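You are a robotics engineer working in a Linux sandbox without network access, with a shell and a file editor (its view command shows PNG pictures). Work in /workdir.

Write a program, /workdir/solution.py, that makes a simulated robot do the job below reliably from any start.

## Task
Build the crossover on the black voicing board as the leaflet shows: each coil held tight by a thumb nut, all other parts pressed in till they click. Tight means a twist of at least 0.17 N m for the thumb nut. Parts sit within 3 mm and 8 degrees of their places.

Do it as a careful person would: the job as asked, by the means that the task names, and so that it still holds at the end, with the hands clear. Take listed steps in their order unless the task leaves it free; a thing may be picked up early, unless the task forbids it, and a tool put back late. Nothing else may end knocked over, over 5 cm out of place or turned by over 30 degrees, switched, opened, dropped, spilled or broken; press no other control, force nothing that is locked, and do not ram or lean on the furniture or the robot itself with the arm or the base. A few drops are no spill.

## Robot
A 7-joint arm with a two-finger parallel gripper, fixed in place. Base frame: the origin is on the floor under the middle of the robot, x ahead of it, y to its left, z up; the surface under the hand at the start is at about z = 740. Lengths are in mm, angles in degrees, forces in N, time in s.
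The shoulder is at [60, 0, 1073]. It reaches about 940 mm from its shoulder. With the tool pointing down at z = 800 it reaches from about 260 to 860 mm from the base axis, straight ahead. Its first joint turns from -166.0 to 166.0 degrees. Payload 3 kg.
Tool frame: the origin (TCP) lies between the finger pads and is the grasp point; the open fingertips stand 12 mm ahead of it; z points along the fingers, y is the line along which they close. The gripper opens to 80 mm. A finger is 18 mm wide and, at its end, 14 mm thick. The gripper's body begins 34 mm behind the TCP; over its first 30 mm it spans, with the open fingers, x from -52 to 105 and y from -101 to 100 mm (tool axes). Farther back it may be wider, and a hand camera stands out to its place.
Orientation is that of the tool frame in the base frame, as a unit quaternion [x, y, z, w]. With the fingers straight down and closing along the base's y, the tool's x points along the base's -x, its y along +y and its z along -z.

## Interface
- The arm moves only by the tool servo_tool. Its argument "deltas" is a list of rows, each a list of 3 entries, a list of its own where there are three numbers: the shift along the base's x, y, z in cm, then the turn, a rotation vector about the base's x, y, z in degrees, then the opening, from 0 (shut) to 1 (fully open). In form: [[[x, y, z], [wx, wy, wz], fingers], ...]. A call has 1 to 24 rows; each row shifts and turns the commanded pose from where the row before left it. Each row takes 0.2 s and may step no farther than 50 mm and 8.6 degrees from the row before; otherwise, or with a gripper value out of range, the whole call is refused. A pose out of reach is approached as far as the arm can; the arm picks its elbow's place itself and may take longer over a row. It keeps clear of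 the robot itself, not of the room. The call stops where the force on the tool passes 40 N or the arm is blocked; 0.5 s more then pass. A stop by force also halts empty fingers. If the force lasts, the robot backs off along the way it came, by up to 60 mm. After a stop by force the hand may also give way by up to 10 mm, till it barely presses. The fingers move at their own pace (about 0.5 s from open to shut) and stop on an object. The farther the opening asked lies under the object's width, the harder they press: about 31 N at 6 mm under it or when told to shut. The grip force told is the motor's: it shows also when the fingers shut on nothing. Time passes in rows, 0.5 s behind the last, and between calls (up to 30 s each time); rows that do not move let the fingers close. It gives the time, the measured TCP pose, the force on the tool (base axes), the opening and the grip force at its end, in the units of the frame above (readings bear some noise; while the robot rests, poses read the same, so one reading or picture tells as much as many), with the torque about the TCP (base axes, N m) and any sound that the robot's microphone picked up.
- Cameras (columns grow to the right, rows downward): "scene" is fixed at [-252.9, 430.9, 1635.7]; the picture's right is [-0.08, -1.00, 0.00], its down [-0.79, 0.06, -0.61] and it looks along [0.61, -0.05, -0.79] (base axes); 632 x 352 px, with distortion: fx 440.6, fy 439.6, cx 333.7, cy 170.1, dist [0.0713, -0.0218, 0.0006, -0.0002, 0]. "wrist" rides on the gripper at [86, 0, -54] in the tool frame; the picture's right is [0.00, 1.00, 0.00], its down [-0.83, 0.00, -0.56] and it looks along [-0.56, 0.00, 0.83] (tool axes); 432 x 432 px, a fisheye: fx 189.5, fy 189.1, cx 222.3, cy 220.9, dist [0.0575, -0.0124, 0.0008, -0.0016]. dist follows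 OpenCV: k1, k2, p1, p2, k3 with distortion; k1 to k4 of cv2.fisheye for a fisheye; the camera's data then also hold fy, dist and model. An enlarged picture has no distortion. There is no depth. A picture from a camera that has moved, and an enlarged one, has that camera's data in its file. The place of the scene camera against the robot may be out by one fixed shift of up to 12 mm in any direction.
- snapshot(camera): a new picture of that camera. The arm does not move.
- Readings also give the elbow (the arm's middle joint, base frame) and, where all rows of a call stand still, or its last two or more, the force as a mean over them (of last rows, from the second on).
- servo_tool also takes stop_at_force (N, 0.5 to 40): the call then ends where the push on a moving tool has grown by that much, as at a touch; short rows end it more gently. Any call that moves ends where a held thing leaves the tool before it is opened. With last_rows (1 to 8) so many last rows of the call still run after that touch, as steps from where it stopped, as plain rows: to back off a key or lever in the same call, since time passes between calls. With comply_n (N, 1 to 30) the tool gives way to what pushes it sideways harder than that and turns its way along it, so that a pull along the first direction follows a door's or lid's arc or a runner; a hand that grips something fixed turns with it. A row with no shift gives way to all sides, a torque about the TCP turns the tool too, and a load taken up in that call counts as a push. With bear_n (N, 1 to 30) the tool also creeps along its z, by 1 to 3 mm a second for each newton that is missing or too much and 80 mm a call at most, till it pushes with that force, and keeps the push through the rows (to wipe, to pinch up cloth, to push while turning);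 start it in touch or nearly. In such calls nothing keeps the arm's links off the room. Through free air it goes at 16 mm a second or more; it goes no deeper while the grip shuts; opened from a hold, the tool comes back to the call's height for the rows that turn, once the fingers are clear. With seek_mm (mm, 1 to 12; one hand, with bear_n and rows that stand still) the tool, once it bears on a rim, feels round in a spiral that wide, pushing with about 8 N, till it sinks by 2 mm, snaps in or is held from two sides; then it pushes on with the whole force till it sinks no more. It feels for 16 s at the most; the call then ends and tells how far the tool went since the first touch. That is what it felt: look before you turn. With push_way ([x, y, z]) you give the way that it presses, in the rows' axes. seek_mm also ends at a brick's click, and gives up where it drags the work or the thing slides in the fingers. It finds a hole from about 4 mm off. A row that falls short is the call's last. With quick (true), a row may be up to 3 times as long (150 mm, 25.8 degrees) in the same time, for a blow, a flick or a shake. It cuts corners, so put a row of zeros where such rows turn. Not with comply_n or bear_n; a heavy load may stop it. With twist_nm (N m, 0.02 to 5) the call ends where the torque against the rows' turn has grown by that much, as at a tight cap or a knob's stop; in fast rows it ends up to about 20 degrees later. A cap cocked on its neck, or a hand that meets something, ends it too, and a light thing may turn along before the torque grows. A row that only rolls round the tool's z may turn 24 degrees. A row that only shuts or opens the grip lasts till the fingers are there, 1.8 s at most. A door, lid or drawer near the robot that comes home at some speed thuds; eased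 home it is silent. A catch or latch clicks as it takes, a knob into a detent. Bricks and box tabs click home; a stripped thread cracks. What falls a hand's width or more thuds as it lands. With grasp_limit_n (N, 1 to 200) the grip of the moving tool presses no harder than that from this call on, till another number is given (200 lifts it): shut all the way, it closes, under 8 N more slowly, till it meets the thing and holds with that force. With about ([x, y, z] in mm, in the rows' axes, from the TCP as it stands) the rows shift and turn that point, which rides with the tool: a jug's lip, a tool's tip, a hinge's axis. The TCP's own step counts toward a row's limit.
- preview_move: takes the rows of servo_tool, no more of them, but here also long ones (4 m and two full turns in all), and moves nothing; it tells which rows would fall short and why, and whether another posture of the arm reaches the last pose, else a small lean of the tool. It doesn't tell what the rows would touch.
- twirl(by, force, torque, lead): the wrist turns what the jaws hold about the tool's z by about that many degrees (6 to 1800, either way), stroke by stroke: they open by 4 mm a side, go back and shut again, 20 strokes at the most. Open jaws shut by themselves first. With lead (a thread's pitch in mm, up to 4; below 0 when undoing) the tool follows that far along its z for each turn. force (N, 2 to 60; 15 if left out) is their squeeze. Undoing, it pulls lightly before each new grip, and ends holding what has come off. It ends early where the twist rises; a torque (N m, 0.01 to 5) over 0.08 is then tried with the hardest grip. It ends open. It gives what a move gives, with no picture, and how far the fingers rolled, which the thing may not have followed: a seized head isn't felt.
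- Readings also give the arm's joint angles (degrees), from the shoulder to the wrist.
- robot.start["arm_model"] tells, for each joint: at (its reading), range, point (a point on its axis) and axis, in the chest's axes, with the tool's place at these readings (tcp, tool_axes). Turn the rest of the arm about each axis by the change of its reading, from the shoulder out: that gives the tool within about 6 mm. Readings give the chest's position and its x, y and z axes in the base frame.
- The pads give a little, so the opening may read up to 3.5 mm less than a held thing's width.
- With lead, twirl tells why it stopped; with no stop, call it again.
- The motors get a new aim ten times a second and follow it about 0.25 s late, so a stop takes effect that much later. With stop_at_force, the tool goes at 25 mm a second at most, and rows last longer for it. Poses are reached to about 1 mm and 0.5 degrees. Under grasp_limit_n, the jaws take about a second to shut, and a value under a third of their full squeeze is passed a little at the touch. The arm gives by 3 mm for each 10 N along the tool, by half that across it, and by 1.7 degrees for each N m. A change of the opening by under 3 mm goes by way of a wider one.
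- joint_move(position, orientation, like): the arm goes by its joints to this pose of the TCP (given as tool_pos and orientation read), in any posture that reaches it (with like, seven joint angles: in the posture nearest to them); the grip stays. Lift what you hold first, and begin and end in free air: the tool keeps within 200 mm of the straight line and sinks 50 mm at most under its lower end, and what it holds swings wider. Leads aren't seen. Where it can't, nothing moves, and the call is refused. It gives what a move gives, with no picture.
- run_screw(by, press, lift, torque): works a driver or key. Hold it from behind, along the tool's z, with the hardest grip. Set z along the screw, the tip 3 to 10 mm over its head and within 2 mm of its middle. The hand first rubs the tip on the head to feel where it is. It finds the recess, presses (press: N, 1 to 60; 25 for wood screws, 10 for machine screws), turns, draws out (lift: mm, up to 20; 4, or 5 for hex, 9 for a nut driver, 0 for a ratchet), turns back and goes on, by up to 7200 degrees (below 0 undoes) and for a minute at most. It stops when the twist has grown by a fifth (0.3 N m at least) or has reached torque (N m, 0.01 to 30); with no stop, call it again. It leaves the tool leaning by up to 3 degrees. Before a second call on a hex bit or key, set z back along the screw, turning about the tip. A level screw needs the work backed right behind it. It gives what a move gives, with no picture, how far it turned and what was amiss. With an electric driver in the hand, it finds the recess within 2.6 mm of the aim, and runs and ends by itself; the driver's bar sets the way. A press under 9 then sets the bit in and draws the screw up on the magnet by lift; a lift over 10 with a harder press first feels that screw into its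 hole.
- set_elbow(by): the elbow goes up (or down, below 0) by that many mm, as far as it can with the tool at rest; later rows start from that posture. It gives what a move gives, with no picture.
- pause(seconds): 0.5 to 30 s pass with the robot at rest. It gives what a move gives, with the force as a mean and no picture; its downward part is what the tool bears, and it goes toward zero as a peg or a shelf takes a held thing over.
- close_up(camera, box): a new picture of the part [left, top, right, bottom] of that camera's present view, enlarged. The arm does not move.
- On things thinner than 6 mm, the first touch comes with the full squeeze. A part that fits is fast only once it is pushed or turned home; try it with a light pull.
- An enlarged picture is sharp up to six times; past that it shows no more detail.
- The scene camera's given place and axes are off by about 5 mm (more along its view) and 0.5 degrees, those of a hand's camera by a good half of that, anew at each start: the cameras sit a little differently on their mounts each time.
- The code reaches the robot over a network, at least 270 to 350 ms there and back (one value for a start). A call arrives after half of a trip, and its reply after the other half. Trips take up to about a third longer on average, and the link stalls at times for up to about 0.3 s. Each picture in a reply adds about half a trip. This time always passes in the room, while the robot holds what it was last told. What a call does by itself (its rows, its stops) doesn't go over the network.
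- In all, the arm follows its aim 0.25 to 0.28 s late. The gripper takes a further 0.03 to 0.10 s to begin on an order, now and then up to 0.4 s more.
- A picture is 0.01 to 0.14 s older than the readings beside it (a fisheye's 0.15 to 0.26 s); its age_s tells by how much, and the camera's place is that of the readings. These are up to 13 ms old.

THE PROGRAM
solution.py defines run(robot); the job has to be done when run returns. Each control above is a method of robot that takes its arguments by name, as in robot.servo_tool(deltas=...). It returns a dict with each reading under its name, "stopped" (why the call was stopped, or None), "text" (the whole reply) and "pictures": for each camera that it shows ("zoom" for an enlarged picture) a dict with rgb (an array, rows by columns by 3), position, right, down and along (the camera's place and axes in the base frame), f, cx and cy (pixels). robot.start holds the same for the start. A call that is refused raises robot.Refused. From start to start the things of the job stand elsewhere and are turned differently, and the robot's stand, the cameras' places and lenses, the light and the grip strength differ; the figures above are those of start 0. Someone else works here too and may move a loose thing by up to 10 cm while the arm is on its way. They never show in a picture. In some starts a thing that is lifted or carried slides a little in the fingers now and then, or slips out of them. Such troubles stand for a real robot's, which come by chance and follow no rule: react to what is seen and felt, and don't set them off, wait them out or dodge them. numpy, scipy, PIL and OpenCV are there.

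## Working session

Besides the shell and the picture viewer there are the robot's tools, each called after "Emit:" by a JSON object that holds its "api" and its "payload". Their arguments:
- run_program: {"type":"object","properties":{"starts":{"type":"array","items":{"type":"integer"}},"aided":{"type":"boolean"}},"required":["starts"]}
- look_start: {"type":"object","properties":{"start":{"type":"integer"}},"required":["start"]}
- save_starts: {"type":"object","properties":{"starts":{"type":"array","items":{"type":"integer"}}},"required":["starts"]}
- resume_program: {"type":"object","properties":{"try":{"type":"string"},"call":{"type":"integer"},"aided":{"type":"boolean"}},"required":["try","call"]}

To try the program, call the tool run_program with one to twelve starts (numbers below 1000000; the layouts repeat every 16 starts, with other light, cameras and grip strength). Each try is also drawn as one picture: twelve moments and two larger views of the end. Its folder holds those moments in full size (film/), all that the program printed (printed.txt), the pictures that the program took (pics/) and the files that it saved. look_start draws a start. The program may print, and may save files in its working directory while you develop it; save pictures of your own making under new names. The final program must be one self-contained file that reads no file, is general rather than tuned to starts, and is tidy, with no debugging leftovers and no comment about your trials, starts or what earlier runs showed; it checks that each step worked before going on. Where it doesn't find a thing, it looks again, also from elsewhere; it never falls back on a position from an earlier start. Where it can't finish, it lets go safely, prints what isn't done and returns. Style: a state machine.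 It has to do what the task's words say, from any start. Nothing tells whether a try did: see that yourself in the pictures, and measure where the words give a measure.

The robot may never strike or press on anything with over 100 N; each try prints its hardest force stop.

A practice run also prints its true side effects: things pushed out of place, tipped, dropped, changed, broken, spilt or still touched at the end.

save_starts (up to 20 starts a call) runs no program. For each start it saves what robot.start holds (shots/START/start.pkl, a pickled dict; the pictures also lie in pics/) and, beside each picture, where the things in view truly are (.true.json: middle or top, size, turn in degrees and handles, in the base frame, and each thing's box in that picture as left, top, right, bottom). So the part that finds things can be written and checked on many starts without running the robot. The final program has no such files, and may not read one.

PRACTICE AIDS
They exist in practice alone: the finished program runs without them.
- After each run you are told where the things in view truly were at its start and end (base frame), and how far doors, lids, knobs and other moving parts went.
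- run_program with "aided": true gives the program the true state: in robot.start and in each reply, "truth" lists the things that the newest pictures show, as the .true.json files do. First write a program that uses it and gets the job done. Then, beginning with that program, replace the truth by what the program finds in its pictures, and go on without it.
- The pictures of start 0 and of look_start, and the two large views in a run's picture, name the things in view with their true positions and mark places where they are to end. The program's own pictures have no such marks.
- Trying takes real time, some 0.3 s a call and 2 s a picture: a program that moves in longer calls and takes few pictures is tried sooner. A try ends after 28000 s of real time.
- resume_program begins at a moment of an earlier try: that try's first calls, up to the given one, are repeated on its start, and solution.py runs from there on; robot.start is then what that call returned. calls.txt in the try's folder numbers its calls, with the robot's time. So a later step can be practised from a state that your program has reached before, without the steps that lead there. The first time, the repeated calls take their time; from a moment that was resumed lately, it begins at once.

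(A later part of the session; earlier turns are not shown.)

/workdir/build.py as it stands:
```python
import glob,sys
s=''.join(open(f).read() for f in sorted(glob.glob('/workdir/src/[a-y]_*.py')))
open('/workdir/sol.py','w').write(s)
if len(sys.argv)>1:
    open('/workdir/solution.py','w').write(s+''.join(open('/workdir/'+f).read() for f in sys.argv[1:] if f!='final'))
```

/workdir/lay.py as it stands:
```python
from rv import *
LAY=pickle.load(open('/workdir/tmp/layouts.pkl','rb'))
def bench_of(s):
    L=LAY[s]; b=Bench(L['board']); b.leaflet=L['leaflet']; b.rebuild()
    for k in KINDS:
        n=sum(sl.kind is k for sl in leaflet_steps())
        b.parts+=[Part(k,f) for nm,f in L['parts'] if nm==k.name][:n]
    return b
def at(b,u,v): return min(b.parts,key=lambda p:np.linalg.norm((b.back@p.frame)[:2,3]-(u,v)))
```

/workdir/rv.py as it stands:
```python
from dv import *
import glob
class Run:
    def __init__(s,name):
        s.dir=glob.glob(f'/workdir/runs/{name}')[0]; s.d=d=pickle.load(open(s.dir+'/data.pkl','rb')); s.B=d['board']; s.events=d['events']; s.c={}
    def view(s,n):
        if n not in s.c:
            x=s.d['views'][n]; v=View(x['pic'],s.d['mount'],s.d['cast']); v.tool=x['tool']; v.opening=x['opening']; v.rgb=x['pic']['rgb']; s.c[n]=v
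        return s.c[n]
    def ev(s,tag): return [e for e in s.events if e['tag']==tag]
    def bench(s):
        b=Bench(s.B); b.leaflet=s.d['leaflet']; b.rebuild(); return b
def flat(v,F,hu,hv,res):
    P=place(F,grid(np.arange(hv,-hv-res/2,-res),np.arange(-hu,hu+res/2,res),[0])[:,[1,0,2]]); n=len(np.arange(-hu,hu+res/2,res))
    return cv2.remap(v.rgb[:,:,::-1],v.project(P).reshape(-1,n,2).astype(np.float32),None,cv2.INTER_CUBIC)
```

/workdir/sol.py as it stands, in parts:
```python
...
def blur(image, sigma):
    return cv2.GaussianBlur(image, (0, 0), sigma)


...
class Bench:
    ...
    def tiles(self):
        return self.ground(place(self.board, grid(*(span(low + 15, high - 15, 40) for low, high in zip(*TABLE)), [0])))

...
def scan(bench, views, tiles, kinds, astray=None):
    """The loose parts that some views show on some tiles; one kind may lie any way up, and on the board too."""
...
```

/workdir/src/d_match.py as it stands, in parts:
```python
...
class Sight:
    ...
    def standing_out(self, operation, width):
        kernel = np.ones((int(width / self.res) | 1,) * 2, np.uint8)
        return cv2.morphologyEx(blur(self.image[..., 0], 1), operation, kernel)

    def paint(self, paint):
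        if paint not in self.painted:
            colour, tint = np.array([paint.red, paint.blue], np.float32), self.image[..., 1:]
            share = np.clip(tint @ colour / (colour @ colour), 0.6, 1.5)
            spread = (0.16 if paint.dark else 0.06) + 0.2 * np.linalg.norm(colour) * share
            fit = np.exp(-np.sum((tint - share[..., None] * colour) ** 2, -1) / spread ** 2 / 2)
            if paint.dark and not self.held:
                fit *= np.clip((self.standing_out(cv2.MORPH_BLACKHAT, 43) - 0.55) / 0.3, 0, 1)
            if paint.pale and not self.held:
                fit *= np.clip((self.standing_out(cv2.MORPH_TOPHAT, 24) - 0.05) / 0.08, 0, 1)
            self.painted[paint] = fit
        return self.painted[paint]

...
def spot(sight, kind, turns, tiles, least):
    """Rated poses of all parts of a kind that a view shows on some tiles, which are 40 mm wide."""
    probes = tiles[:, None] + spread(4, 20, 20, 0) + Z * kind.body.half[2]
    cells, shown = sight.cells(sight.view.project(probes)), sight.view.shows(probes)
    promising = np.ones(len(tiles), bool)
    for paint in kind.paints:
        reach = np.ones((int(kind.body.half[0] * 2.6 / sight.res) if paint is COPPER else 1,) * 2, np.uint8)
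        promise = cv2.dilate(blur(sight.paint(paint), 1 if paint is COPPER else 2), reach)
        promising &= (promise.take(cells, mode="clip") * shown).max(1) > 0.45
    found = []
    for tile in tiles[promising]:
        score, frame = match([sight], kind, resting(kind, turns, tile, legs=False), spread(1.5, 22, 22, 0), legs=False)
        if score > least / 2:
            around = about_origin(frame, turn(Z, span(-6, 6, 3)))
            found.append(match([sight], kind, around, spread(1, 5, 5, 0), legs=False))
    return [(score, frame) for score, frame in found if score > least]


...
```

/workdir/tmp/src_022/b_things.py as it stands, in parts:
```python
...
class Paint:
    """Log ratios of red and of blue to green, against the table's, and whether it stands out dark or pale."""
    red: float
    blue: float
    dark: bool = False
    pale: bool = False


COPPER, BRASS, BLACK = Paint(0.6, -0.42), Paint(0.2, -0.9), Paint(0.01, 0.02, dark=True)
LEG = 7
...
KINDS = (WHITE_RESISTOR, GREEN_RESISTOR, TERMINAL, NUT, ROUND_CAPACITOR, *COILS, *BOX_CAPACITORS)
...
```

```bash
cd /workdir && python3 - <<'E'
import re
p='src/d_match.py'; s=open(p).read()
old=s[s.index("    promising = np.ones(len(tiles), bool)"):s.index("    found = []\n    for tile in tiles[promising]")]
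new='''    promising = (blur(sight.paint(next(iter(kind.paints))), 2).take(cells, mode="clip") * shown).max(1) > 0.45
'''
s=s.replace(old,new)
s=s.replace('''            self.painted[paint] = fit
''','''            if paint.shiny:
                glint = np.clip((self.standing_out(cv2.MORPH_TOPHAT, 30) - 0.1) / 0.15, 0, 1)
                fit = np.maximum(fit, glint * cv2.dilate(blur(fit, 1), np.ones((int(24 / self.res) | 1,) * 2, np.uint8)))
            self.painted[paint] = fit
''')
open(p,'w').write(s)
p='src/b_things.py'; s=open(p).read()
s=s.replace('''against the table's, and whether it stands out dark or pale."""''','''against the table's, and whether it stands out dark or pale or may glint."""''')
s=s.replace("    pale: bool = False\n","    pale: bool = False\n    shiny: bool = False\n").replace("Paint(0.2, -0.9), Paint(0.01","Paint(0.2, -0.9, shiny=True), Paint(0.01")
open(p,'w').write(s)
E
python3 build.py
cat > t6.py <<'E'
from rv import *
import json
from lay import LAY
for s in map(int,sys.argv[1:]):
    try: r=Run(f'022_start{s}')
    except Exception as e: print(s,'none'); continue
    e=r.ev('scan')[0]; b=r.bench(); t=time.process_time()
    ps=scan(b,[r.view(n) for n in e['views']],b.tiles(),KINDS)
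    from lay import bench_of
    tb=bench_of(s%16); hit=set(); out=[]; fp=[]
    for p in ps:
        j=[i for i,q in enumerate(tb.parts) if q.kind is p.kind and np.linalg.norm((tb.back@q.frame-b.back@p.frame)[:2,3])<14]
        if j and j[0] not in hit: hit.add(j[0]); out.append(p)
        else: fp.append(f'{p.kind.name[:7]} {p.score:.2f}')
    print(s,f'{time.process_time()-t:.0f}s','low',[f'{p.kind.name[:7]} {p.score:.2f}' for p in out if p.score<0.4],'miss',[q.kind.name for i,q in enumerate(tb.parts) if i not in hit],'fp',fp,flush=True)
E
(python3 t6.py 0 1 2 3 4 > tmp/o1 2>&1 &  python3 t6.py 5 6 7 10 11 > tmp/o2 2>&1; wait); cat tmp/o1 tmp/o2
```

```text
0 20s low [] miss [] fp ['thumb n 0.67', 'yellow  0.23', 'yellow  0.23', 'grey co 0.19', 'grey co 0.18', 'white r 0.17', 'grey co 0.17', 'white r 0.17', 'orange  0.17', 'white r 0.17', 'grey co 0.16', 'white r 0.16', 'grey co 0.16', 'white r 0.16', 'white r 0.14']
1 20s low ['white r 0.39', 'grey co 0.23'] miss [] fp ['thumb n 0.59', 'grey co 0.57', 'yellow  0.42', 'cream c 0.20', 'white r 0.19', 'grey co 0.17', 'grey co 0.17', 'grey co 0.15', 'white r 0.15', 'white r 0.15', 'white r 0.15', 'grey co 0.14']
2 17s low ['white r 0.27'] miss [] fp ['yellow  0.28', 'white r 0.20', 'grey co 0.17', 'grey co 0.15', 'white r 0.15', 'grey co 0.15']
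3 18s low ['round c 0.39', 'round c 0.37'] miss [] fp ['yellow  0.36', 'red cap 0.28', 'thumb n 0.24', 'grey co 0.19', 'cream c 0.18', 'round c 0.17', 'thumb n 0.16', 'grey co 0.15', 'grey co 0.15', 'white r 0.14']
4 15s low [] miss [] fp ['yellow  0.37', 'termina 0.20', 'grey co 0.20', 'white r 0.19', 'cream c 0.18', 'grey co 0.16', 'white r 0.16', 'white r 0.16', 'cream c 0.15', 'white r 0.14', 'cream c 0.14']
5 14s low ['white r 0.39'] miss [] fp ['white r 0.19', 'white r 0.17', 'grey co 0.16', 'cream c 0.16', 'cream c 0.16', 'grey co 0.15', 'grey co 0.14', 'cream c 0.14']
6 15s low ['white r 0.36', 'round c 0.33'] miss [] fp ['yellow  0.37', 'red cap 0.28', 'round c 0.28', 'cream c 0.24', 'grey co 0.20', 'yellow  0.19', 'orange  0.17', 'grey co 0.17', 'grey co 0.16', 'cream c 0.16', 'white r 0.15', 'round c 0.15', 'grey co 0.14', 'grey co 0.14', 'grey co 0.14']
7 17s low [] miss [] fp ['round c 0.63', 'grey co 0.18', 'orange  0.16', 'white r 0.14']
10 20s low ['round c 0.36'] miss [] fp ['yellow  0.30', 'cream c 0.20', 'white r 0.18', 'grey co 0.16', 'white r 0.16', 'thumb n 0.15', 'white r 0.15', 'white r 0.15', 'round c 0.15', 'white r 0.15', 'white r 0.14']
11 16s low [] miss [] fp ['yellow  0.40', 'grey co 0.22', 'cream c 0.21', 'white r 0.21', 'cream c 0.19', 'grey co 0.17', 'grey co 0.16', 'cream c 0.16', 'white r 0.16', 'thumb n 0.15', 'grey co 0.15', 'orange  0.14']
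```

```bash
cd /workdir && python3 build.py shim.py && python3 -c "import ast;ast.parse(open('solution.py').read())" && cp -r src tmp/src_028
```

```text
(no output)
```

Emit:
{"api": "run_program", "payload": {"starts": [12,13,14,15,33,34,36,39,40,41,42,43], "aided": true}}

```text
start 12: the program ran to its end; ended at 3610 s after 969 calls; force stops 0; side effects: none; picture: runs/028_start12/film.png
truly, at the start (base frame, mm): cream coil middle [175.0, 807.0, 753.0], turned 116.0 degrees; orange coil middle [303.0, 703.0, 751.0], turned -115.0 degrees; grey coil middle [84.0, 688.0, 749.0], turned -162.0 degrees; white resistor middle [386.0, 212.0, 746.0], turned 38.0 degrees; green resistor middle [250.0, 355.0, 746.0], turned 180.0 degrees; white resistor middle [69.0, 529.0, 746.0], turned 37.0 degrees; terminal block middle [228.0, 305.0, 752.0], turned -147.0 degrees; terminal block middle [542.0, 453.0, 752.0], turned 54.0 degrees; terminal block middle [268.0, 264.0, 752.0], turned -41.0 degrees; thumb nut middle [152.0, 662.0, 747.0], turned 103.0 degrees; thumb nut middle [130.0, 470.0, 747.0], turned -159.0 degrees; thumb nut middle [52.0, 583.0, 747.0], turned -5.0 degrees; red capacitor middle [550.0, 369.0, 767.0], turned -45.0 degrees; blue capacitor middle [600.0, 320.0, 764.0], turned -45.0 degrees; yellow capacitor middle [561.0, 283.0, 762.0], turned -46.0 degrees; round capacitor middle [519.0, 310.0, 768.0], turned -137.0 degrees
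truly, at the end (base frame, mm): cream coil middle [291.0, 607.0, 771.0], turned -51.0 degrees; orange coil middle [349.0, 548.0, 769.0], turned -97.0 degrees; grey coil middle [399.0, 498.0, 767.0], turned -178.0 degrees; white resistor middle [328.0, 389.0, 768.0], turned 135.0 degrees; green resistor middle [279.0, 438.0, 768.0], turned 135.0 degrees; white resistor middle [229.0, 488.0, 768.0], turned -45.0 degrees; terminal block middle [228.0, 583.0, 770.0], turned 135.0 degrees; terminal block middle [382.0, 352.0, 770.0], turned 135.0 degrees; terminal block middle [194.0, 549.0, 770.0], turned 134.0 degrees; thumb nut middle [350.0, 548.0, 787.0], turned 116.0 degrees; thumb nut middle [400.0, 499.0, 784.0], turned 125.0 degrees; thumb nut middle [291.0, 607.0, 791.0], turned -20.0 degrees; red capacitor middle [268.0, 536.0, 779.0], turned 135.0 degrees; blue capacitor middle [315.0, 490.0, 776.0], turned -45.0 degrees; yellow capacitor middle [356.0, 448.0, 773.0], turned -45.0 degrees; round capacitor middle [414.0, 402.0, 782.0], turned 135.0 degrees
left 0 cpu 312 min 62 MB 329 elbow,j3 [1088.2, 124.8]

start 13: the program ran to its end; ended at 1978 s after 626 calls; force stops 0; side effects: none; picture: runs/028_start13/film.png
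truly, at the start (base frame, mm): cream coil middle [806.0, -263.0, 753.0], turned 68.0 degrees; orange coil middle [643.0, -468.0, 751.0], turned -135.0 degrees; grey coil middle [700.0, -155.0, 749.0], turned 35.0 degrees; white resistor middle [552.0, -110.0, 746.0], turned -125.0 degrees; green resistor middle [267.0, -327.0, 746.0], turned -3.0 degrees; white resistor middle [231.0, -440.0, 746.0], turned -74.0 degrees; terminal block middle [510.0, -605.0, 752.0], turned -117.0 degrees; terminal block middle [378.0, -721.0, 752.0], turned 5.0 degrees; terminal block middle [225.0, -804.0, 752.0], turned -92.0 degrees; thumb nut middle [671.0, -335.0, 747.0], turned -174.0 degrees; thumb nut middle [419.0, -230.0, 747.0], turned -11.0 degrees; thumb nut middle [498.0, -172.0, 747.0], turned -98.0 degrees; red capacitor middle [334.0, -656.0, 767.0], turned -135.0 degrees; blue capacitor middle [284.0, -706.0, 764.0], turned -135.0 degrees; yellow capacitor middle [248.0, -667.0, 762.0], turned -135.0 degrees; round capacitor middle [239.0, -595.0, 768.0], turned -23.0 degrees
truly, at the end (base frame, mm): cream coil middle [571.0, -397.0, 771.0], turned 23.0 degrees; orange coil middle [513.0, -456.0, 769.0], turned -86.0 degrees; grey coil middle [463.0, -506.0, 767.0], turned -12.0 degrees; white resistor middle [354.0, -434.0, 769.0], turned -135.0 degrees; green resistor middle [403.0, -385.0, 768.0], turned 45.0 degrees; white resistor middle [452.0, -335.0, 768.0], turned 45.0 degrees; terminal block middle [513.0, -300.0, 770.0], turned -135.0 degrees; terminal block middle [317.0, -488.0, 770.0], turned 45.0 degrees; terminal block middle [547.0, -334.0, 770.0], turned 44.0 degrees; thumb nut middle [571.0, -397.0, 791.0], turned 172.0 degrees; thumb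 nut middle [463.0, -506.0, 784.0], turned -47.0 degrees; thumb nut middle [513.0, -456.0, 787.0], turned -174.0 degrees; red capacitor middle [502.0, -374.0, 779.0], turned -135.0 degrees; blue capacitor middle [454.0, -422.0, 776.0], turned 45.0 degrees; yellow capacitor middle [413.0, -463.0, 773.0], turned -135.0 degrees; round capacitor middle [368.0, -519.0, 782.0], turned -135.0 degrees
left 0 cpu 175 min 38 MB 289 elbow,j3 [1081.0, 122.1]

start 14: the program ran to its end; ended at 1702 s after 517 calls; force stops 0; side effects: none; picture: runs/028_start14/film.png
truly, at the start (base frame, mm): cream coil middle [266.0, 775.0, 753.0], turned 173.0 degrees; orange coil middle [238.0, 648.0, 751.0], turned -8.0 degrees; grey coil middle [114.0, 682.0, 749.0], turned 55.0 degrees; white resistor middle [248.0, 274.0, 746.0], turned 57.0 degrees; green resistor middle [51.0, 426.0, 746.0], turned -26.0 degrees; white resistor middle [161.0, 332.0, 746.0], turned -64.0 degrees; terminal block middle [300.0, 241.0, 752.0], turned 73.0 degrees; terminal block middle [500.0, -15.0, 752.0], turned -31.0 degrees; terminal block middle [406.0, 199.0, 752.0], turned 108.0 degrees; thumb nut middle [167.0, 584.0, 747.0], turned 4.0 degrees; thumb nut middle [128.0, 402.0, 747.0], turned 154.0 degrees; thumb nut middle [65.0, 620.0, 747.0], turned 158.0 degrees; red capacitor middle [550.0, 298.0, 767.0], turned -45.0 degrees; blue capacitor middle [600.0, 249.0, 764.0], turned -45.0 degrees; yellow capacitor middle [561.0, 213.0, 762.0], turned -45.0 degrees; round capacitor middle [518.0, 176.0, 768.0], turned 72.0 degrees
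truly, at the end (base frame, mm): cream coil middle [291.0, 536.0, 771.0], turned -141.0 degrees; orange coil middle [350.0, 477.0, 769.0], turned -27.0 degrees; grey coil middle [399.0, 428.0, 767.0], turned 12.0 degrees; white resistor middle [229.0, 417.0, 769.0], turned 135.0 degrees; green resistor middle [278.0, 368.0, 769.0], turned -45.0 degrees; white resistor middle [328.0, 318.0, 769.0], turned -45.0 degrees; terminal block middle [194.0, 478.0, 770.0], turned 135.0 degrees; terminal block middle [228.0, 512.0, 770.0], turned -45.0 degrees; terminal block middle [382.0, 281.0, 770.0], turned 135.0 degrees; thumb nut middle [291.0, 536.0, 791.0], turned -94.0 degrees; thumb nut middle [400.0, 428.0, 784.0], turned -129.0 degrees; thumb nut middle [350.0, 477.0, 787.0], turned 148.0 degrees; red capacitor middle [268.0, 466.0, 779.0], turned -45.0 degrees; blue capacitor middle [316.0, 418.0, 776.0], turned -45.0 degrees; yellow capacitor middle [356.0, 378.0, 774.0], turned -45.0 degrees; round capacitor middle [455.0, 375.0, 782.0], turned 135.0 degrees
left 0 cpu 148 min 33 MB 279 elbow,j3 [1117.1, 122.9]

start 15: the program ran to its end; ended at 1903 s after 545 calls; force stops 0; side effects: none; picture: runs/028_start15/film.png
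truly, at the start (base frame, mm): cream coil middle [703.0, 475.0, 753.0], turned -111.0 degrees; orange coil middle [685.0, 357.0, 751.0], turned 25.0 degrees; grey coil middle [584.0, 468.0, 749.0], turned 168.0 degrees; white resistor middle [382.0, -32.0, 746.0], turned 84.0 degrees; green resistor middle [409.0, -148.0, 746.0], turned -153.0 degrees; white resistor middle [384.0, 152.0, 746.0], turned -151.0 degrees; terminal block middle [402.0, 86.0, 752.0], turned -104.0 degrees; terminal block middle [365.0, 247.0, 752.0], turned -110.0 degrees; terminal block middle [562.0, -211.0, 752.0], turned -142.0 degrees; thumb nut middle [473.0, 523.0, 747.0], turned -130.0 degrees; thumb nut middle [458.0, 391.0, 747.0], turned 12.0 degrees; thumb nut middle [335.0, 526.0, 747.0], turned -91.0 degrees; red capacitor middle [600.0, -78.0, 767.0], turned -90.0 degrees; blue capacitor middle [600.0, -148.0, 764.0], turned -90.0 degrees; yellow capacitor middle [547.0, -146.0, 762.0], turned -90.0 degrees; round capacitor middle [505.0, -195.0, 754.0], turned 0.0 degrees
truly, at the end (base frame, mm): cream coil middle [585.0, 273.0, 771.0], turned -19.0 degrees; orange coil middle [585.0, 190.0, 769.0], turned -35.0 degrees; grey coil middle [584.0, 121.0, 767.0], turned -164.0 degrees; white resistor middle [457.0, 233.0, 768.0], turned 90.0 degrees; green resistor middle [457.0, 163.0, 768.0], turned -90.0 degrees; white resistor middle [457.0, 93.0, 769.0], turned -90.0 degrees; terminal block middle [475.0, 301.0, 770.0], turned -90.0 degrees; terminal block middle [523.0, 301.0, 771.0], turned -90.0 degrees; terminal block middle [469.0, 29.0, 770.0], turned -90.0 degrees; thumb nut middle [585.0, 190.0, 787.0], turned -123.0 degrees; thumb nut middle [585.0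, 273.0, 791.0], turned -101.0 degrees; thumb nut middle [585.0, 120.0, 784.0], turned 113.0 degrees; red capacitor middle [519.0, 240.0, 779.0], turned -90.0 degrees; blue capacitor middle [519.0, 172.0, 776.0], turned -90.0 degrees; yellow capacitor middle [519.0, 115.0, 774.0], turned -90.0 degrees; round capacitor middle [527.0, 43.0, 782.0], turned 90.0 degrees
left 0 cpu 149 min 35 MB 281 elbow,j3 [1131.4, 121.4]

start 33: the program ran to its end; ended at 2219 s after 596 calls; force stops 0; side effects: none; picture: runs/028_start33/film.png
truly, at the start (base frame, mm): cream coil middle [233.0, 840.0, 753.0], turned -56.0 degrees; orange coil middle [297.0, 693.0, 751.0], turned -71.0 degrees; grey coil middle [100.0, 647.0, 749.0], turned -31.0 degrees; white resistor middle [157.0, 776.0, 746.0], turned 165.0 degrees; green resistor middle [290.0, 421.0, 746.0], turned 85.0 degrees; white resistor middle [501.0, 319.0, 746.0], turned -153.0 degrees; terminal block middle [410.0, 358.0, 752.0], turned -171.0 degrees; terminal block middle [635.0, 151.0, 752.0], turned -112.0 degrees; terminal block middle [735.0, 437.0, 752.0], turned -168.0 degrees; thumb nut middle [221.0, 606.0, 747.0], turned -174.0 degrees; thumb nut middle [178.0, 500.0, 747.0], turned -14.0 degrees; thumb nut middle [168.0, 625.0, 747.0], turned -36.0 degrees; red capacitor middle [656.0, 404.0, 767.0], turned -45.0 degrees; blue capacitor middle [706.0, 355.0, 764.0], turned -45.0 degrees; yellow capacitor middle [667.0, 319.0, 762.0], turned -45.0 degrees; round capacitor middle [631.0, 272.0, 767.0], turned 155.0 degrees
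truly, at the end (base frame, mm): cream coil middle [397.0, 643.0, 771.0], turned -130.0 degrees; orange coil middle [456.0, 584.0, 769.0], turned -115.0 degrees; grey coil middle [505.0, 534.0, 767.0], turned 15.0 degrees; white resistor middle [434.0, 424.0, 768.0], turned -45.0 degrees; green resistor middle [384.0, 474.0, 768.0], turned 135.0 degrees; white resistor middle [335.0, 523.0, 769.0], turned -45.0 degrees; terminal block middle [334.0, 618.0, 770.0], turned -45.0 degrees; terminal block middle [488.0, 387.0, 770.0], turned -45.0 degrees; terminal block middle [300.0, 584.0, 770.0], turned -45.0 degrees; thumb nut middle [397.0, 642.0, 791.0], turned 109.0 degrees; thumb nut middle [506.0, 534.0, 784.0], turned -87.0 degrees; thumb nut middle [456.0, 583.0, 787.0], turned -44.0 degrees; red capacitor middle [374.0, 572.0, 779.0], turned -45.0 degrees; blue capacitor middle [421.0, 525.0, 777.0], turned -45.0 degrees; yellow capacitor middle [462.0, 484.0, 774.0], turned -45.0 degrees; round capacitor middle [519.0, 438.0, 782.0], turned -45.0 degrees
left 0 cpu 148 min 39 MB 277 elbow,j3 [1058.2, 50.8]

start 34: the program ran to its end; ended at 2066 s after 654 calls; force stops 0; side effects: none; picture: runs/028_start34/film.png
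truly, at the start (base frame, mm): cream coil middle [285.0, 690.0, 753.0], turned -6.0 degrees; orange coil middle [406.0, 625.0, 751.0], turned 111.0 degrees; grey coil middle [152.0, 550.0, 749.0], turned 130.0 degrees; white resistor middle [239.0, 243.0, 746.0], turned -85.0 degrees; green resistor middle [319.0, 554.0, 746.0], turned 83.0 degrees; white resistor middle [192.0, 301.0, 746.0], turned -10.0 degrees; terminal block middle [526.0, 32.0, 752.0], turned 46.0 degrees; terminal block middle [407.0, 134.0, 752.0], turned 100.0 degrees; terminal block middle [474.0, 7.0, 752.0], turned 130.0 degrees; thumb nut middle [226.0, 567.0, 747.0], turned 127.0 degrees; thumb nut middle [181.0, 425.0, 747.0], turned -80.0 degrees; thumb nut middle [114.0, 639.0, 747.0], turned -131.0 degrees; red capacitor middle [621.0, 228.0, 767.0], turned -45.0 degrees; blue capacitor middle [670.0, 178.0, 764.0], turned -45.0 degrees; yellow capacitor middle [631.0, 142.0, 762.0], turned -45.0 degrees; round capacitor middle [581.0, 226.0, 767.0], turned 9.0 degrees
truly, at the end (base frame, mm): cream coil middle [363.0, 465.0, 771.0], turned 11.0 degrees; orange coil middle [421.0, 407.0, 769.0], turned 157.0 degrees; grey coil middle [470.0, 357.0, 767.0], turned 21.0 degrees; white resistor middle [300.0, 346.0, 769.0], turned -45.0 degrees; green resistor middle [349.0, 297.0, 768.0], turned 135.0 degrees; white resistor middle [399.0, 247.0, 769.0], turned 135.0 degrees; terminal block middle [453.0, 211.0, 770.0], turned 135.0 degrees; terminal block middle [298.0, 441.0, 770.0], turned 135.0 degrees; terminal block middle [264.0, 407.0, 770.0], turned 135.0 degrees; thumb nut middle [421.0, 407.0, 787.0], turned 113.0 degrees; thumb nut middle [362.0, 465.0, 791.0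], turned -57.0 degrees; thumb nut middle [470.0, 357.0, 784.0], turned -129.0 degrees; red capacitor middle [339.0, 396.0, 779.0], turned -45.0 degrees; blue capacitor middle [386.0, 348.0, 776.0], turned -45.0 degrees; yellow capacitor middle [427.0, 307.0, 773.0], turned -45.0 degrees; round capacitor middle [483.0, 262.0, 782.0], turned -45.0 degrees
left 0 cpu 176 min 40 MB 291 elbow,j3 [1173.1, 51.1]

start 36: the program ran to its end; ended at 3253 s after 1011 calls; force stops 0; side effects: none; picture: runs/028_start36/film.png
truly, at the start (base frame, mm): cream coil middle [545.0, 447.0, 753.0], turned 102.0 degrees; orange coil middle [658.0, 323.0, 751.0], turned 97.0 degrees; grey coil middle [584.0, 350.0, 749.0], turned -80.0 degrees; white resistor middle [410.0, 457.0, 746.0], turned -125.0 degrees; green resistor middle [333.0, 17.0, 746.0], turned -52.0 degrees; white resistor middle [362.0, 100.0, 746.0], turned -100.0 degrees; terminal block middle [438.0, -155.0, 752.0], turned 62.0 degrees; terminal block middle [683.0, -107.0, 752.0], turned -145.0 degrees; terminal block middle [409.0, -232.0, 752.0], turned -13.0 degrees; thumb nut middle [450.0, 291.0, 747.0], turned 106.0 degrees; thumb nut middle [491.0, 374.0, 747.0], turned 1.0 degrees; thumb nut middle [329.0, 200.0, 747.0], turned 67.0 degrees; red capacitor middle [600.0, -128.0, 767.0], turned -90.0 degrees; blue capacitor middle [600.0, -198.0, 764.0], turned -90.0 degrees; yellow capacitor middle [547.0, -196.0, 762.0], turned -90.0 degrees; round capacitor middle [487.0, -203.0, 767.0], turned 86.0 degrees
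truly, at the end (base frame, mm): cream coil middle [585.0, 224.0, 771.0], turned 71.0 degrees; orange coil middle [586.0, 140.0, 769.0], turned 64.0 degrees; grey coil middle [586.0, 70.0, 767.0], turned 162.0 degrees; white resistor middle [457.0, 43.0, 769.0], turned -90.0 degrees; green resistor middle [457.0, 113.0, 769.0], turned -90.0 degrees; white resistor middle [457.0, 183.0, 768.0], turned -90.0 degrees; terminal block middle [475.0, 251.0, 770.0], turned -90.0 degrees; terminal block middle [523.0, 251.0, 770.0], turned -90.0 degrees; terminal block middle [469.0, -21.0, 770.0], turned 90.0 degrees; thumb nut middle [585.0, 70.0, 784.0], turned 18.0 degrees; thumb nut middle [585.0, 223.0, 791.0], turned 25.0 degrees; thumb nut middle [585.0, 140.0, 787.0], turned 18.0 degrees; red capacitor middle [519.0, 190.0, 780.0], turned -90.0 degrees; blue capacitor middle [519.0, 123.0, 776.0], turned -90.0 degrees; yellow capacitor middle [519.0, 65.0, 773.0], turned -90.0 degrees; round capacitor middle [587.0, -7.0, 783.0], turned 90.0 degrees
left 0 cpu 253 min 54 MB 323 elbow,j3 [993.1, 109.9]

start 39: the program ran to its end; ended at 2355 s after 618 calls; force stops 0; side effects: none; picture: runs/028_start39/film.png
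truly, at the start (base frame, mm): cream coil middle [791.0, 430.0, 753.0], turned -84.0 degrees; orange coil middle [610.0, 341.0, 751.0], turned 96.0 degrees; grey coil middle [659.0, 423.0, 749.0], turned 111.0 degrees; white resistor middle [695.0, 283.0, 746.0], turned 129.0 degrees; green resistor middle [406.0, 255.0, 746.0], turned 98.0 degrees; white resistor middle [403.0, -24.0, 746.0], turned 133.0 degrees; terminal block middle [418.0, -96.0, 752.0], turned 41.0 degrees; terminal block middle [428.0, -229.0, 752.0], turned 14.0 degrees; terminal block middle [453.0, -356.0, 752.0], turned -114.0 degrees; thumb nut middle [553.0, 309.0, 747.0], turned -29.0 degrees; thumb nut middle [489.0, 340.0, 747.0], turned 177.0 degrees; thumb nut middle [535.0, 369.0, 747.0], turned -99.0 degrees; red capacitor middle [650.0, -178.0, 767.0], turned -90.0 degrees; blue capacitor middle [650.0, -248.0, 764.0], turned -90.0 degrees; yellow capacitor middle [597.0, -246.0, 762.0], turned -90.0 degrees; round capacitor middle [597.0, -176.0, 770.0], turned -90.0 degrees
truly, at the end (base frame, mm): cream coil middle [635.0, 173.0, 771.0], turned -20.0 degrees; orange coil middle [635.0, 89.0, 769.0], turned 98.0 degrees; grey coil middle [635.0, 20.0, 767.0], turned 112.0 degrees; white resistor middle [507.0, 133.0, 769.0], turned 90.0 degrees; green resistor middle [507.0, 63.0, 768.0], turned 90.0 degrees; white resistor middle [507.0, -7.0, 769.0], turned 90.0 degrees; terminal block middle [525.0, 201.0, 770.0], turned -90.0 degrees; terminal block middle [573.0, 201.0, 770.0], turned 91.0 degrees; terminal block middle [519.0, -71.0, 770.0], turned -90.0 degrees; thumb nut middle [635.0, 20.0, 784.0], turned -117.0 degrees; thumb nut middle [635.0, 90.0, 787.0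], turned 145.0 degrees; thumb nut middle [635.0, 173.0, 791.0], turned -67.0 degrees; red capacitor middle [569.0, 140.0, 779.0], turned -90.0 degrees; blue capacitor middle [569.0, 73.0, 776.0], turned -90.0 degrees; yellow capacitor middle [569.0, 15.0, 774.0], turned -90.0 degrees; round capacitor middle [637.0, -57.0, 782.0], turned -90.0 degrees
left 0 cpu 135 min 42 MB 280 elbow,j3 [1073.2, 54.6]

start 40: the program ran to its end; ended at 3928 s after 1295 calls; force stops 0; side effects: none; picture: runs/028_start40/film.png
truly, at the start (base frame, mm): cream coil middle [272.0, 829.0, 753.0], turned 75.0 degrees; orange coil middle [255.0, 705.0, 751.0], turned 55.0 degrees; grey coil middle [150.0, 653.0, 749.0], turned 66.0 degrees; white resistor middle [116.0, 582.0, 746.0], turned -103.0 degrees; green resistor middle [150.0, 450.0, 746.0], turned -29.0 degrees; white resistor middle [346.0, 296.0, 746.0], turned 19.0 degrees; terminal block middle [525.0, 88.0, 752.0], turned 42.0 degrees; terminal block middle [395.0, 210.0, 752.0], turned 158.0 degrees; terminal block middle [476.0, 250.0, 752.0], turned 169.0 degrees; thumb nut middle [264.0, 431.0, 747.0], turned -13.0 degrees; thumb nut middle [172.0, 498.0, 747.0], turned -69.0 degrees; thumb nut middle [91.0, 628.0, 747.0], turned 45.0 degrees; red capacitor middle [621.0, 369.0, 767.0], turned -45.0 degrees; blue capacitor middle [670.0, 320.0, 764.0], turned -45.0 degrees; yellow capacitor middle [631.0, 284.0, 762.0], turned -45.0 degrees; round capacitor middle [582.0, 333.0, 770.0], turned -45.0 degrees
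truly, at the end (base frame, mm): cream coil middle [362.0, 607.0, 771.0], turned 92.0 degrees; orange coil middle [421.0, 548.0, 769.0], turned 134.0 degrees; grey coil middle [471.0, 499.0, 767.0], turned 76.0 degrees; white resistor middle [399.0, 389.0, 769.0], turned -45.0 degrees; green resistor middle [349.0, 439.0, 769.0], turned -45.0 degrees; white resistor middle [300.0, 488.0, 769.0], turned 135.0 degrees; terminal block middle [453.0, 352.0, 770.0], turned 135.0 degrees; terminal block middle [264.0, 549.0, 770.0], turned 135.0 degrees; terminal block middle [298.0, 583.0, 770.0], turned 135.0 degrees; thumb nut middle [421.0, 548.0, 787.0], turned 31.0 degrees; thumb nut middle [470.0, 499.0, 784.0], turned -116.0 degrees; thumb nut middle [362.0, 607.0, 791.0], turned 35.0 degrees; red capacitor middle [339.0, 536.0, 779.0], turned -45.0 degrees; blue capacitor middle [386.0, 490.0, 777.0], turned -45.0 degrees; yellow capacitor middle [427.0, 449.0, 773.0], turned -45.0 degrees; round capacitor middle [526.0, 445.0, 782.0], turned -45.0 degrees
left 1 cpu 417 min 66 MB 398 elbow,j3 [999.7, 132.3]

start 41: the program ran to its end; ended at 1962 s after 570 calls; force stops 0; side effects: none; picture: runs/028_start41/film.png
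truly, at the start (base frame, mm): cream coil middle [146.0, 783.0, 753.0], turned 170.0 degrees; orange coil middle [107.0, 700.0, 751.0], turned 78.0 degrees; grey coil middle [26.0, 752.0, 749.0], turned -38.0 degrees; white resistor middle [67.0, 597.0, 746.0], turned 38.0 degrees; green resistor middle [116.0, 378.0, 746.0], turned -42.0 degrees; white resistor middle [239.0, 289.0, 746.0], turned -5.0 degrees; terminal block middle [550.0, 399.0, 752.0], turned -176.0 degrees; terminal block middle [317.0, 215.0, 752.0], turned 1.0 degrees; terminal block middle [358.0, 102.0, 752.0], turned -178.0 degrees; thumb nut middle [226.0, 674.0, 747.0], turned -121.0 degrees; thumb nut middle [81.0, 510.0, 747.0], turned -24.0 degrees; thumb nut middle [41.0, 668.0, 747.0], turned 67.0 degrees; red capacitor middle [515.0, 334.0, 767.0], turned -45.0 degrees; blue capacitor middle [564.0, 284.0, 764.0], turned -45.0 degrees; yellow capacitor middle [525.0, 248.0, 762.0], turned -45.0 degrees; round capacitor middle [476.0, 298.0, 770.0], turned -45.0 degrees
truly, at the end (base frame, mm): cream coil middle [256.0, 571.0, 771.0], turned 5.0 degrees; orange coil middle [314.0, 513.0, 769.0], turned 7.0 degrees; grey coil middle [365.0, 464.0, 767.0], turned -80.0 degrees; white resistor middle [194.0, 452.0, 769.0], turned 135.0 degrees; green resistor middle [243.0, 403.0, 769.0], turned -45.0 degrees; white resistor middle [293.0, 354.0, 768.0], turned -45.0 degrees; terminal block middle [346.0, 317.0, 770.0], turned 135.0 degrees; terminal block middle [158.0, 513.0, 770.0], turned -45.0 degrees; terminal block middle [192.0, 547.0, 770.0], turned 135.0 degrees; thumb nut middle [315.0, 513.0, 787.0], turned -168.0 degrees; thumb nut middle [256.0, 571.0, 791.0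], turned 54.0 degrees; thumb nut middle [364.0, 463.0, 784.0], turned -2.0 degrees; red capacitor middle [232.0, 502.0, 779.0], turned -45.0 degrees; blue capacitor middle [280.0, 454.0, 776.0], turned -45.0 degrees; yellow capacitor middle [321.0, 413.0, 773.0], turned -45.0 degrees; round capacitor middle [378.0, 368.0, 783.0], turned -45.0 degrees
left 0 cpu 137 min 38 MB 274 elbow,j3 [1100.1, 77.5]

start 42: the program ran to its end; ended at 2118 s after 630 calls; force stops 0; side effects: none; picture: runs/028_start42/film.png
truly, at the start (base frame, mm): cream coil middle [700.0, -130.0, 753.0], turned -143.0 degrees; orange coil middle [560.0, -138.0, 751.0], turned -51.0 degrees; grey coil middle [635.0, -170.0, 749.0], turned 62.0 degrees; white resistor middle [278.0, -122.0, 746.0], turned -148.0 degrees; green resistor middle [149.0, -243.0, 746.0], turned -100.0 degrees; white resistor middle [48.0, -468.0, 746.0], turned 86.0 degrees; terminal block middle [227.0, -222.0, 752.0], turned 29.0 degrees; terminal block middle [230.0, -699.0, 752.0], turned 71.0 degrees; terminal block middle [266.0, -518.0, 752.0], turned -100.0 degrees; thumb nut middle [451.0, -145.0, 747.0], turned 164.0 degrees; thumb nut middle [387.0, -51.0, 747.0], turned 3.0 degrees; thumb nut middle [485.0, -56.0, 747.0], turned -41.0 degrees; red capacitor middle [228.0, -550.0, 767.0], turned -135.0 degrees; blue capacitor middle [178.0, -600.0, 764.0], turned -135.0 degrees; yellow capacitor middle [142.0, -561.0, 762.0], turned -135.0 degrees; round capacitor middle [192.0, -511.0, 770.0], turned -135.0 degrees
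truly, at the end (base frame, mm): cream coil middle [465.0, -292.0, 771.0], turned 111.0 degrees; orange coil middle [407.0, -351.0, 769.0], turned 141.0 degrees; grey coil middle [357.0, -399.0, 767.0], turned -74.0 degrees; white resistor middle [247.0, -328.0, 768.0], turned -135.0 degrees; green resistor middle [297.0, -278.0, 768.0], turned -135.0 degrees; white resistor middle [346.0, -229.0, 769.0], turned -135.0 degrees; terminal block middle [407.0, -194.0, 770.0], turned 45.0 degrees; terminal block middle [441.0, -228.0, 770.0], turned 45.0 degrees; terminal block middle [211.0, -382.0, 770.0], turned -135.0 degrees; thumb nut middle [407.0, -350.0, 787.0], turned 2.0 degrees; thumb nut middle [465.0, -291.0, 791.0], turned -102.0 degrees; thumb nut middle [357.0, -400.0, 784.0], turned 130.0 degrees; red capacitor middle [395.0, -268.0, 779.0], turned -135.0 degrees; blue capacitor middle [348.0, -315.0, 776.0], turned 45.0 degrees; yellow capacitor middle [307.0, -356.0, 774.0], turned -135.0 degrees; round capacitor middle [304.0, -455.0, 782.0], turned -135.0 degrees
left 0 cpu 189 min 40 MB 288 elbow,j3 [991.1, 111.8]

start 43: the program ran to its end; ended at 2068 s after 591 calls; force stops 0; side effects: none; picture: runs/028_start43/film.png
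truly, at the start (base frame, mm): cream coil middle [170.0, 795.0, 753.0], turned 123.0 degrees; orange coil middle [286.0, 797.0, 751.0], turned 27.0 degrees; grey coil middle [34.0, 688.0, 749.0], turned -162.0 degrees; white resistor middle [210.0, 507.0, 746.0], turned -22.0 degrees; green resistor middle [317.0, 435.0, 746.0], turned 143.0 degrees; white resistor middle [383.0, 336.0, 746.0], turned -111.0 degrees; terminal block middle [664.0, 513.0, 752.0], turned 139.0 degrees; terminal block middle [573.0, 564.0, 752.0], turned 152.0 degrees; terminal block middle [372.0, 394.0, 752.0], turned 86.0 degrees; thumb nut middle [177.0, 686.0, 747.0], turned 59.0 degrees; thumb nut middle [146.0, 725.0, 747.0], turned -64.0 degrees; thumb nut middle [152.0, 541.0, 747.0], turned -98.0 degrees; red capacitor middle [621.0, 440.0, 767.0], turned -45.0 degrees; blue capacitor middle [670.0, 390.0, 764.0], turned -45.0 degrees; yellow capacitor middle [632.0, 354.0, 762.0], turned -46.0 degrees; round capacitor middle [602.0, 357.0, 767.0], turned -136.0 degrees
truly, at the end (base frame, mm): cream coil middle [362.0, 678.0, 771.0], turned 79.0 degrees; orange coil middle [421.0, 618.0, 769.0], turned 63.0 degrees; grey coil middle [471.0, 569.0, 767.0], turned -89.0 degrees; white resistor middle [399.0, 460.0, 769.0], turned -45.0 degrees; green resistor middle [349.0, 509.0, 769.0], turned 135.0 degrees; white resistor middle [300.0, 559.0, 768.0], turned -45.0 degrees; terminal block middle [453.0, 423.0, 770.0], turned -45.0 degrees; terminal block middle [264.0, 619.0, 770.0], turned 135.0 degrees; terminal block middle [298.0, 653.0, 770.0], turned 135.0 degrees; thumb nut middle [362.0, 677.0, 791.0], turned 48.0 degrees; thumb nut middle [470.0, 569.0,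 784.0], turned 11.0 degrees; thumb nut middle [421.0, 619.0, 787.0], turned -82.0 degrees; red capacitor middle [338.0, 608.0, 779.0], turned -45.0 degrees; blue capacitor middle [386.0, 560.0, 776.0], turned -45.0 degrees; yellow capacitor middle [427.0, 519.0, 773.0], turned -45.0 degrees; round capacitor middle [483.0, 474.0, 783.0], turned -45.0 degrees
left 0 cpu 156 min 38 MB 276 elbow,j3 [1086.3, 112.3]
```

```bash
cd /workdir && for s in 12 13 14 15 33 34 36 39 40 41 42 43; do echo "== $s"; awk '/in place/{last=$1} !/^ |^>|in place/{print "  after",last,$0}' runs/028_start$s/log.txt | cut -c1-170 | uniq -c; grep -c 'way aside' runs/028_start$s/log.txt; done
```

```text
== 12
      1   after L1: carry: stopped in row 11: the held thing left the tool; the commanded pose is now the measured one
      1   after L3: tighten: the thumb nut is not tight yet
      1   after L1: tighten: the thumb nut is not tight yet
      2   after L2: tighten: the thumb nut is not tight yet
      1   after L3: carry: stopped in row 9: the held thing left the tool; the commanded pose is now the measured one
      2   after L3: insert: the red capacitor does not go in
      1   after C4: carry: stopped in row 8: the held thing left the tool; the commanded pose is now the measured one
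      1   after C4: inspect: the round capacitor is not where it seemed to be
      1   after C4: pick: the hand did not get to its place
1
== 13
      1   after C3: Traceback (most recent call last):
      1   after C3: ValueError: not enough values to unpack (expected 2, got 1)
      1   after C3: plan: not enough values to unpack (expected 2, got 1)
1
== 14
      1   after L1: pick: the fingers closed to 0.1 mm on the orange coil
0
== 15
      1   after L2: tighten: the thumb nut is not tight yet
      1   after C4: carry: the round capacitor has slid in the fingers and needs a new grip
0
== 33
      1   after  pick: the fingers closed to 0.2 mm on the white resistor
      1   after L3: tighten: the thumb nut is not tight yet
      1   after L2: tighten: the thumb nut is not tight yet
0
== 34
      1   after L2: tighten: the thumb nut is not tight yet
      1   after C3: carry: stopped in row 7: the held thing left the tool; the commanded pose is now the measured one
1
== 36
      1   after IN: carry: stopped in row 14: the held thing left the tool; the commanded pose is now the measured one
      2   after L3: tighten: the thumb nut is not tight yet
      1   after L2: tighten: the thumb nut is not tight yet
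      2   after C3: insert: the hand did not get to its place
      2   after C3: pick: the hand did not get to its place
      3   after C3: insert: the hand did not get to its place
      1   after C3: pick: the hand did not get to its place
0
== 39
      1   after L1: tighten: the thumb nut is not tight yet
      1   after L2: tighten: the thumb nut is not tight yet
0
== 40
      1   after HIGH: carry: stopped in row 7: the held thing left the tool; the commanded pose is now the measured one
      1   after HIGH: inspect: the cream coil is not where it seemed to be
      1   after L2: tighten: the thumb nut is not tight yet
      1   after C2: carry: stopped in row 8: the held thing left the tool; the commanded pose is now the measured one
      1   after C2: find_legs: the legs of the yellow capacitor are not to be seen
      2   after C4: pick: the hand did not get to its place
      1   after C4: insert: the hand did not get to its place
     13   after C4: pick: the hand did not get to its place
      1   after C4: not done: the round capacitor at C5
0
== 41
      1   after L3: tighten: the thumb nut is not tight yet
0
== 42
      1   after LOW: pick: the fingers closed to 0.0 mm on the terminal block
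      1   after L1: tighten: the thumb nut is not tight yet
      1   after C4: insert: the hand did not get to its place
2
== 43
      1   after R2: pick: the fingers closed to 0.0 mm on the white resistor
      1   after L2: tighten: the thumb nut is not tight yet
0
```

View /workdir/runs/028_start40/film.png

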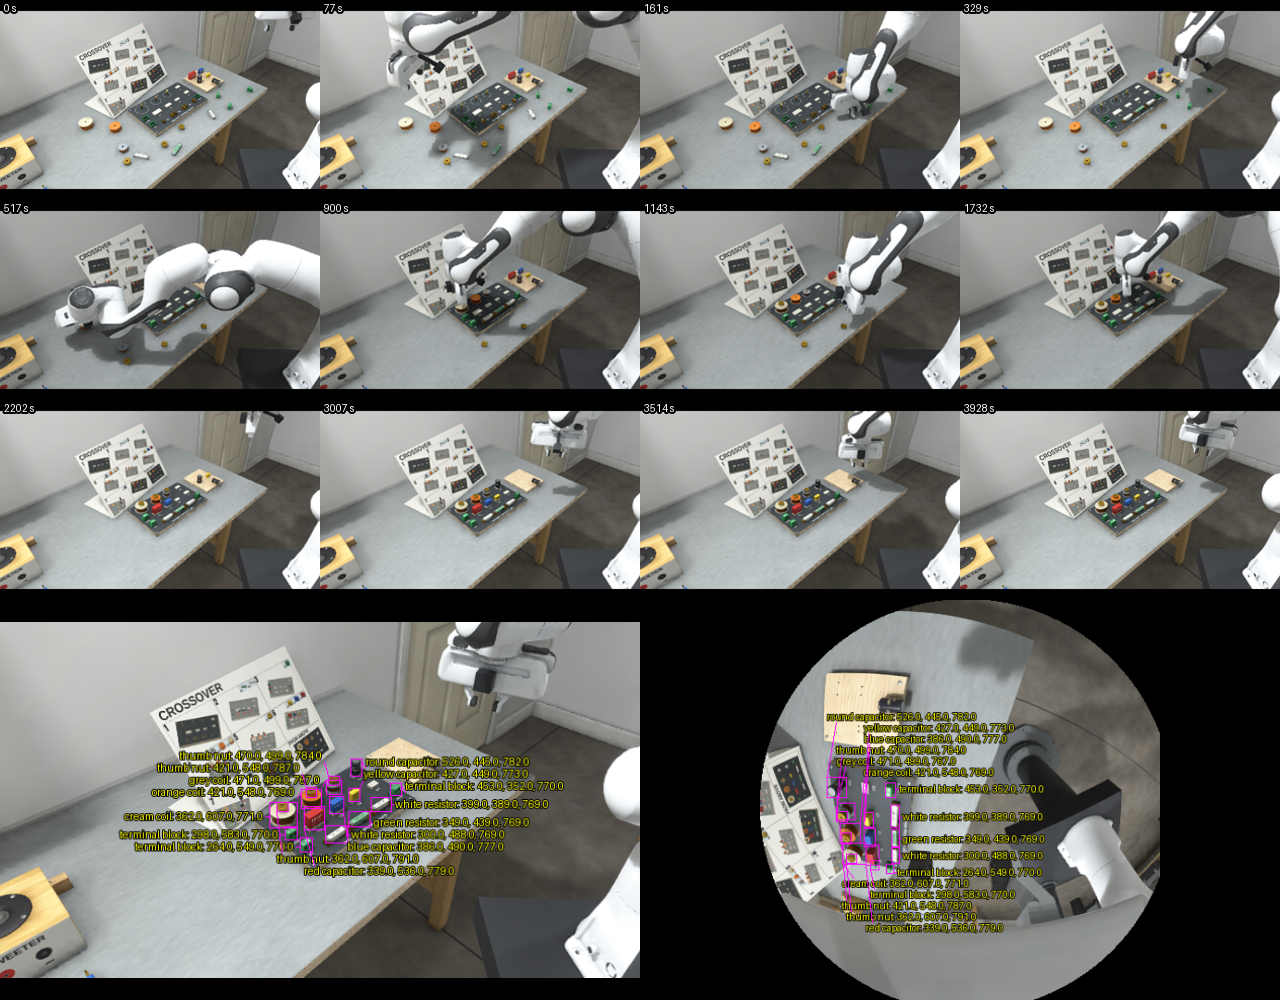

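```bash
cd /workdir && awk '/C4: the/{f=1} f' runs/028_start40/log.txt | cut -c1-230 | head -70
```

```text
C4: the round capacitor is in place
> inspect t=2426 j3=2
    scan [120, 121] round c 0.60 1s
    locate round capacitor 0.58 [293.1 -44.2   9.3] yaw 3 tilt 90 TRUE [-170.6  102.4   15.5] yaw -3 tilt 0 2s
> find_legs t=2442 j3=-8
    legs 0.39 [293.2 -43.7   9. ] yaw 3 tilt 90 x [ 0.73 -0.66  0.16] TRUE [-170.7  101.9   15.8] yaw -3 tilt 0
    unwound [ 24. -15.   2. 146.   0.  49.  45.] 
    unreachable [ 589.   44. -282.  172.    4.   30.] 1.19 [ 24. -15.   2. 146.   0.  49.  45.] row 11, 12, 13 (row 11: joint 1 at its end (1 is at the shoulder); short by 16.0 mm and 8.0 degrees; another pos
    way fit 25.0 [-4. -0.  2.] [ 570.   26. -302.  202.   22.  -55.] [ 580.   44. -289.   -8.   -4.  -30.] 2s
> pick t=2471 j3=2
      servo 23 [499.8 213.3 881.6] F [0.5, 0.7, 0.8] w 35.3  SHORT 
      servo 24 [501.6 214.3 880.9] F [-0.7, 0.7, 0.1] w 35.3  SHORT 
      servo 24 [520.4 221.4 873.4] F [0.5, -1.2, -0.4] w 35.3  SHORT 
      servo 4 [523.3 221.3 872. ] F [-0.6, -0.8, -0.1] w 35.3  SHORT 
      servo 24 [523.9 222.7 871. ] F [0.8, 0.7, 0.1] w 35.3  SHORT 
      servo 23 [527.8 222.7 867.5] F [0.1, -0.2, 0.3] w 35.3  SHORT 
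pick: the hand did not get to its place
> recover t=2491 j3=-115
> look_around t=2494 j3=-111
    unwound [  26.  -15.   -1.  146.   -0.   49. -135.] 
    unwound [ 30. -15.   1. 146.   0.  49.  44.] 
    scan [124, 125] round c 0.56 1s
> inspect t=2522 j3=-10
    scan [126, 127] round c 0.53 1s
    locate round capacitor 0.55 [292.9 -44.3   9.3] yaw 3 tilt 90 TRUE [-170.4  102.5   15.5] yaw -3 tilt 0 2s
> find_legs t=2537 j3=5
    unwound [  26.  -15.    0.  146.   -0.   49. -135.] 
    legs 0.38 [293.  -43.8   9.2] yaw 3 tilt 90 x [ 0.74 -0.66  0.16] TRUE [-170.6  101.9   15.6] yaw -3 tilt 0
    way fit 25.0 [-4.  0. -0.] [ 571.   26. -303.  202.   22.  -55.] [ 581.   44. -291.   -8.   -4.  -30.] 1s
> pick t=2564 j3=-5
      servo 23 [526.  224.8 851.3] F [-0.1, -0.7, 0.9] w 35.3  SHORT 
      servo 20 [527.1 226.  851.5] F [0.4, 0.0, 0.0] w 35.3  SHORT 
      servo 19 [528.1 225.7 851.4] F [0.2, -0.4, -0.1] w 35.3  SHORT 
      servo 19 [528.9 226.8 851.7] F [-0.2, 0.1, 0.1] w 35.3  SHORT 
      servo 19 [530.5 226.4 851. ] F [0.1, -1.0, 0.4] w 35.3  SHORT 
pick: the hand did not get to its place
> recover t=2579 j3=46
> look_around t=2582 j3=52
    unwound [  25.  -15.    0.  146.    0.   49. -130.] 
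    unwound [ 28. -15.   3. 146.   1.  49.  44.] 
    scan [130, 131] round c 0.56 1s
> inspect t=2612 j3=-9
    scan [132, 133] round c 0.55 1s
    locate round capacitor 0.54 [292.8 -43.6   8.2] yaw 3 tilt 94 TRUE [-170.4  101.8   16.4] yaw -3 tilt 0 2s
> find_legs t=2625 j3=7
    legs 0.38 [293.1 -43.9   8.9] yaw 2 tilt 92 x [ 0.72 -0.67  0.17] TRUE [-170.7  102.    15.7] yaw -2 tilt 0
    unwound [ 25. -15.   0. 146.   0.  49.  45.] 
    way fit 25.0 [-4.  0. 12.] [ 559.   26. -300.   22.   15.  -36.] [ 578.   44. -278.  171.   -8.  -52.] 1s
> pick t=2650 j3=0
    w 24.0 grip [-3.79  0.   11.43]
      servo 24 [25.88 -3.64 52.01] [ 15.9  14.9 -17. ] F [0.7, 0.2, -0.5] w 24.0  SHORT 
      servo 7 [25.46 -3.22 51.91] [ 15.4  14.9 -16.6] F [-0.1, -0.1, -0.7] w 24.0  SHORT 
    hand 136 0.61 [-2.2  0.5  0.4] [-0.  3. -0.] TRUE [-21.4  63.5 -48.9] yaw -163 tilt 0 | expected TRUE [-22.1  62.7 -50.8] yaw -163 tilt 0
> insert t=2680 j3=-74
      servo 8 [23.54 -4.66 50.94] [ 15.7  11.5 -17.3] F [-0.4, -0.3, -0.7] w 24.0  SHORT 
      servo 8 [21.48 -4.59 50.54] [ 15.2  11.6 -16.7] F [0.2, -0.3, -0.5] w 24.0  SHORT 
      servo 7 [18.73 -3.82 50.94] [ 14.5  10.9 -16.7] F [0.0, 0.0, 0.2] w 24.0  SHORT 
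      servo 6 [17.74 -3.96 52.44] [ 14.   11.  -16.3] F [-0.1, -0.4, -0.3] w 24.0  SHORT 
insert: the hand did not get to its place
> recover t=2686 j3=-74
> set_down t=2687 j3=-76
      servo 7 [-1.57  2.28  1.33] [-2.1  2.1  0.5] F [-0.6, 0.4, -0.1] w 24.0   row 5: FORCE
> inspect t=2705 j3=-62
    unwound [ 12. -16.  14. 146.   5.  49. -26.] 
    scan [137, 138] round c 0.53 1s
    locate round capacitor 0.53 [292.6 -44.9   9.3] yaw 3 tilt 90 TRUE [-170.2  103.1   15.5] yaw -3 tilt 0 2s
> find_legs t=2726 j3=32
    unwound [ 26. -15.  -1. 146.   0.  48. -70.] 
    legs 0.39 [292.5 -44.3   9.6] yaw 3 tilt 89 x [ 0.74 -0.66  0.16] TRUE [-170.1  102.5   15.3] yaw -3 tilt 0
    unwound [ 23. -16.   3. 146.   1.  49.  44.] 
```

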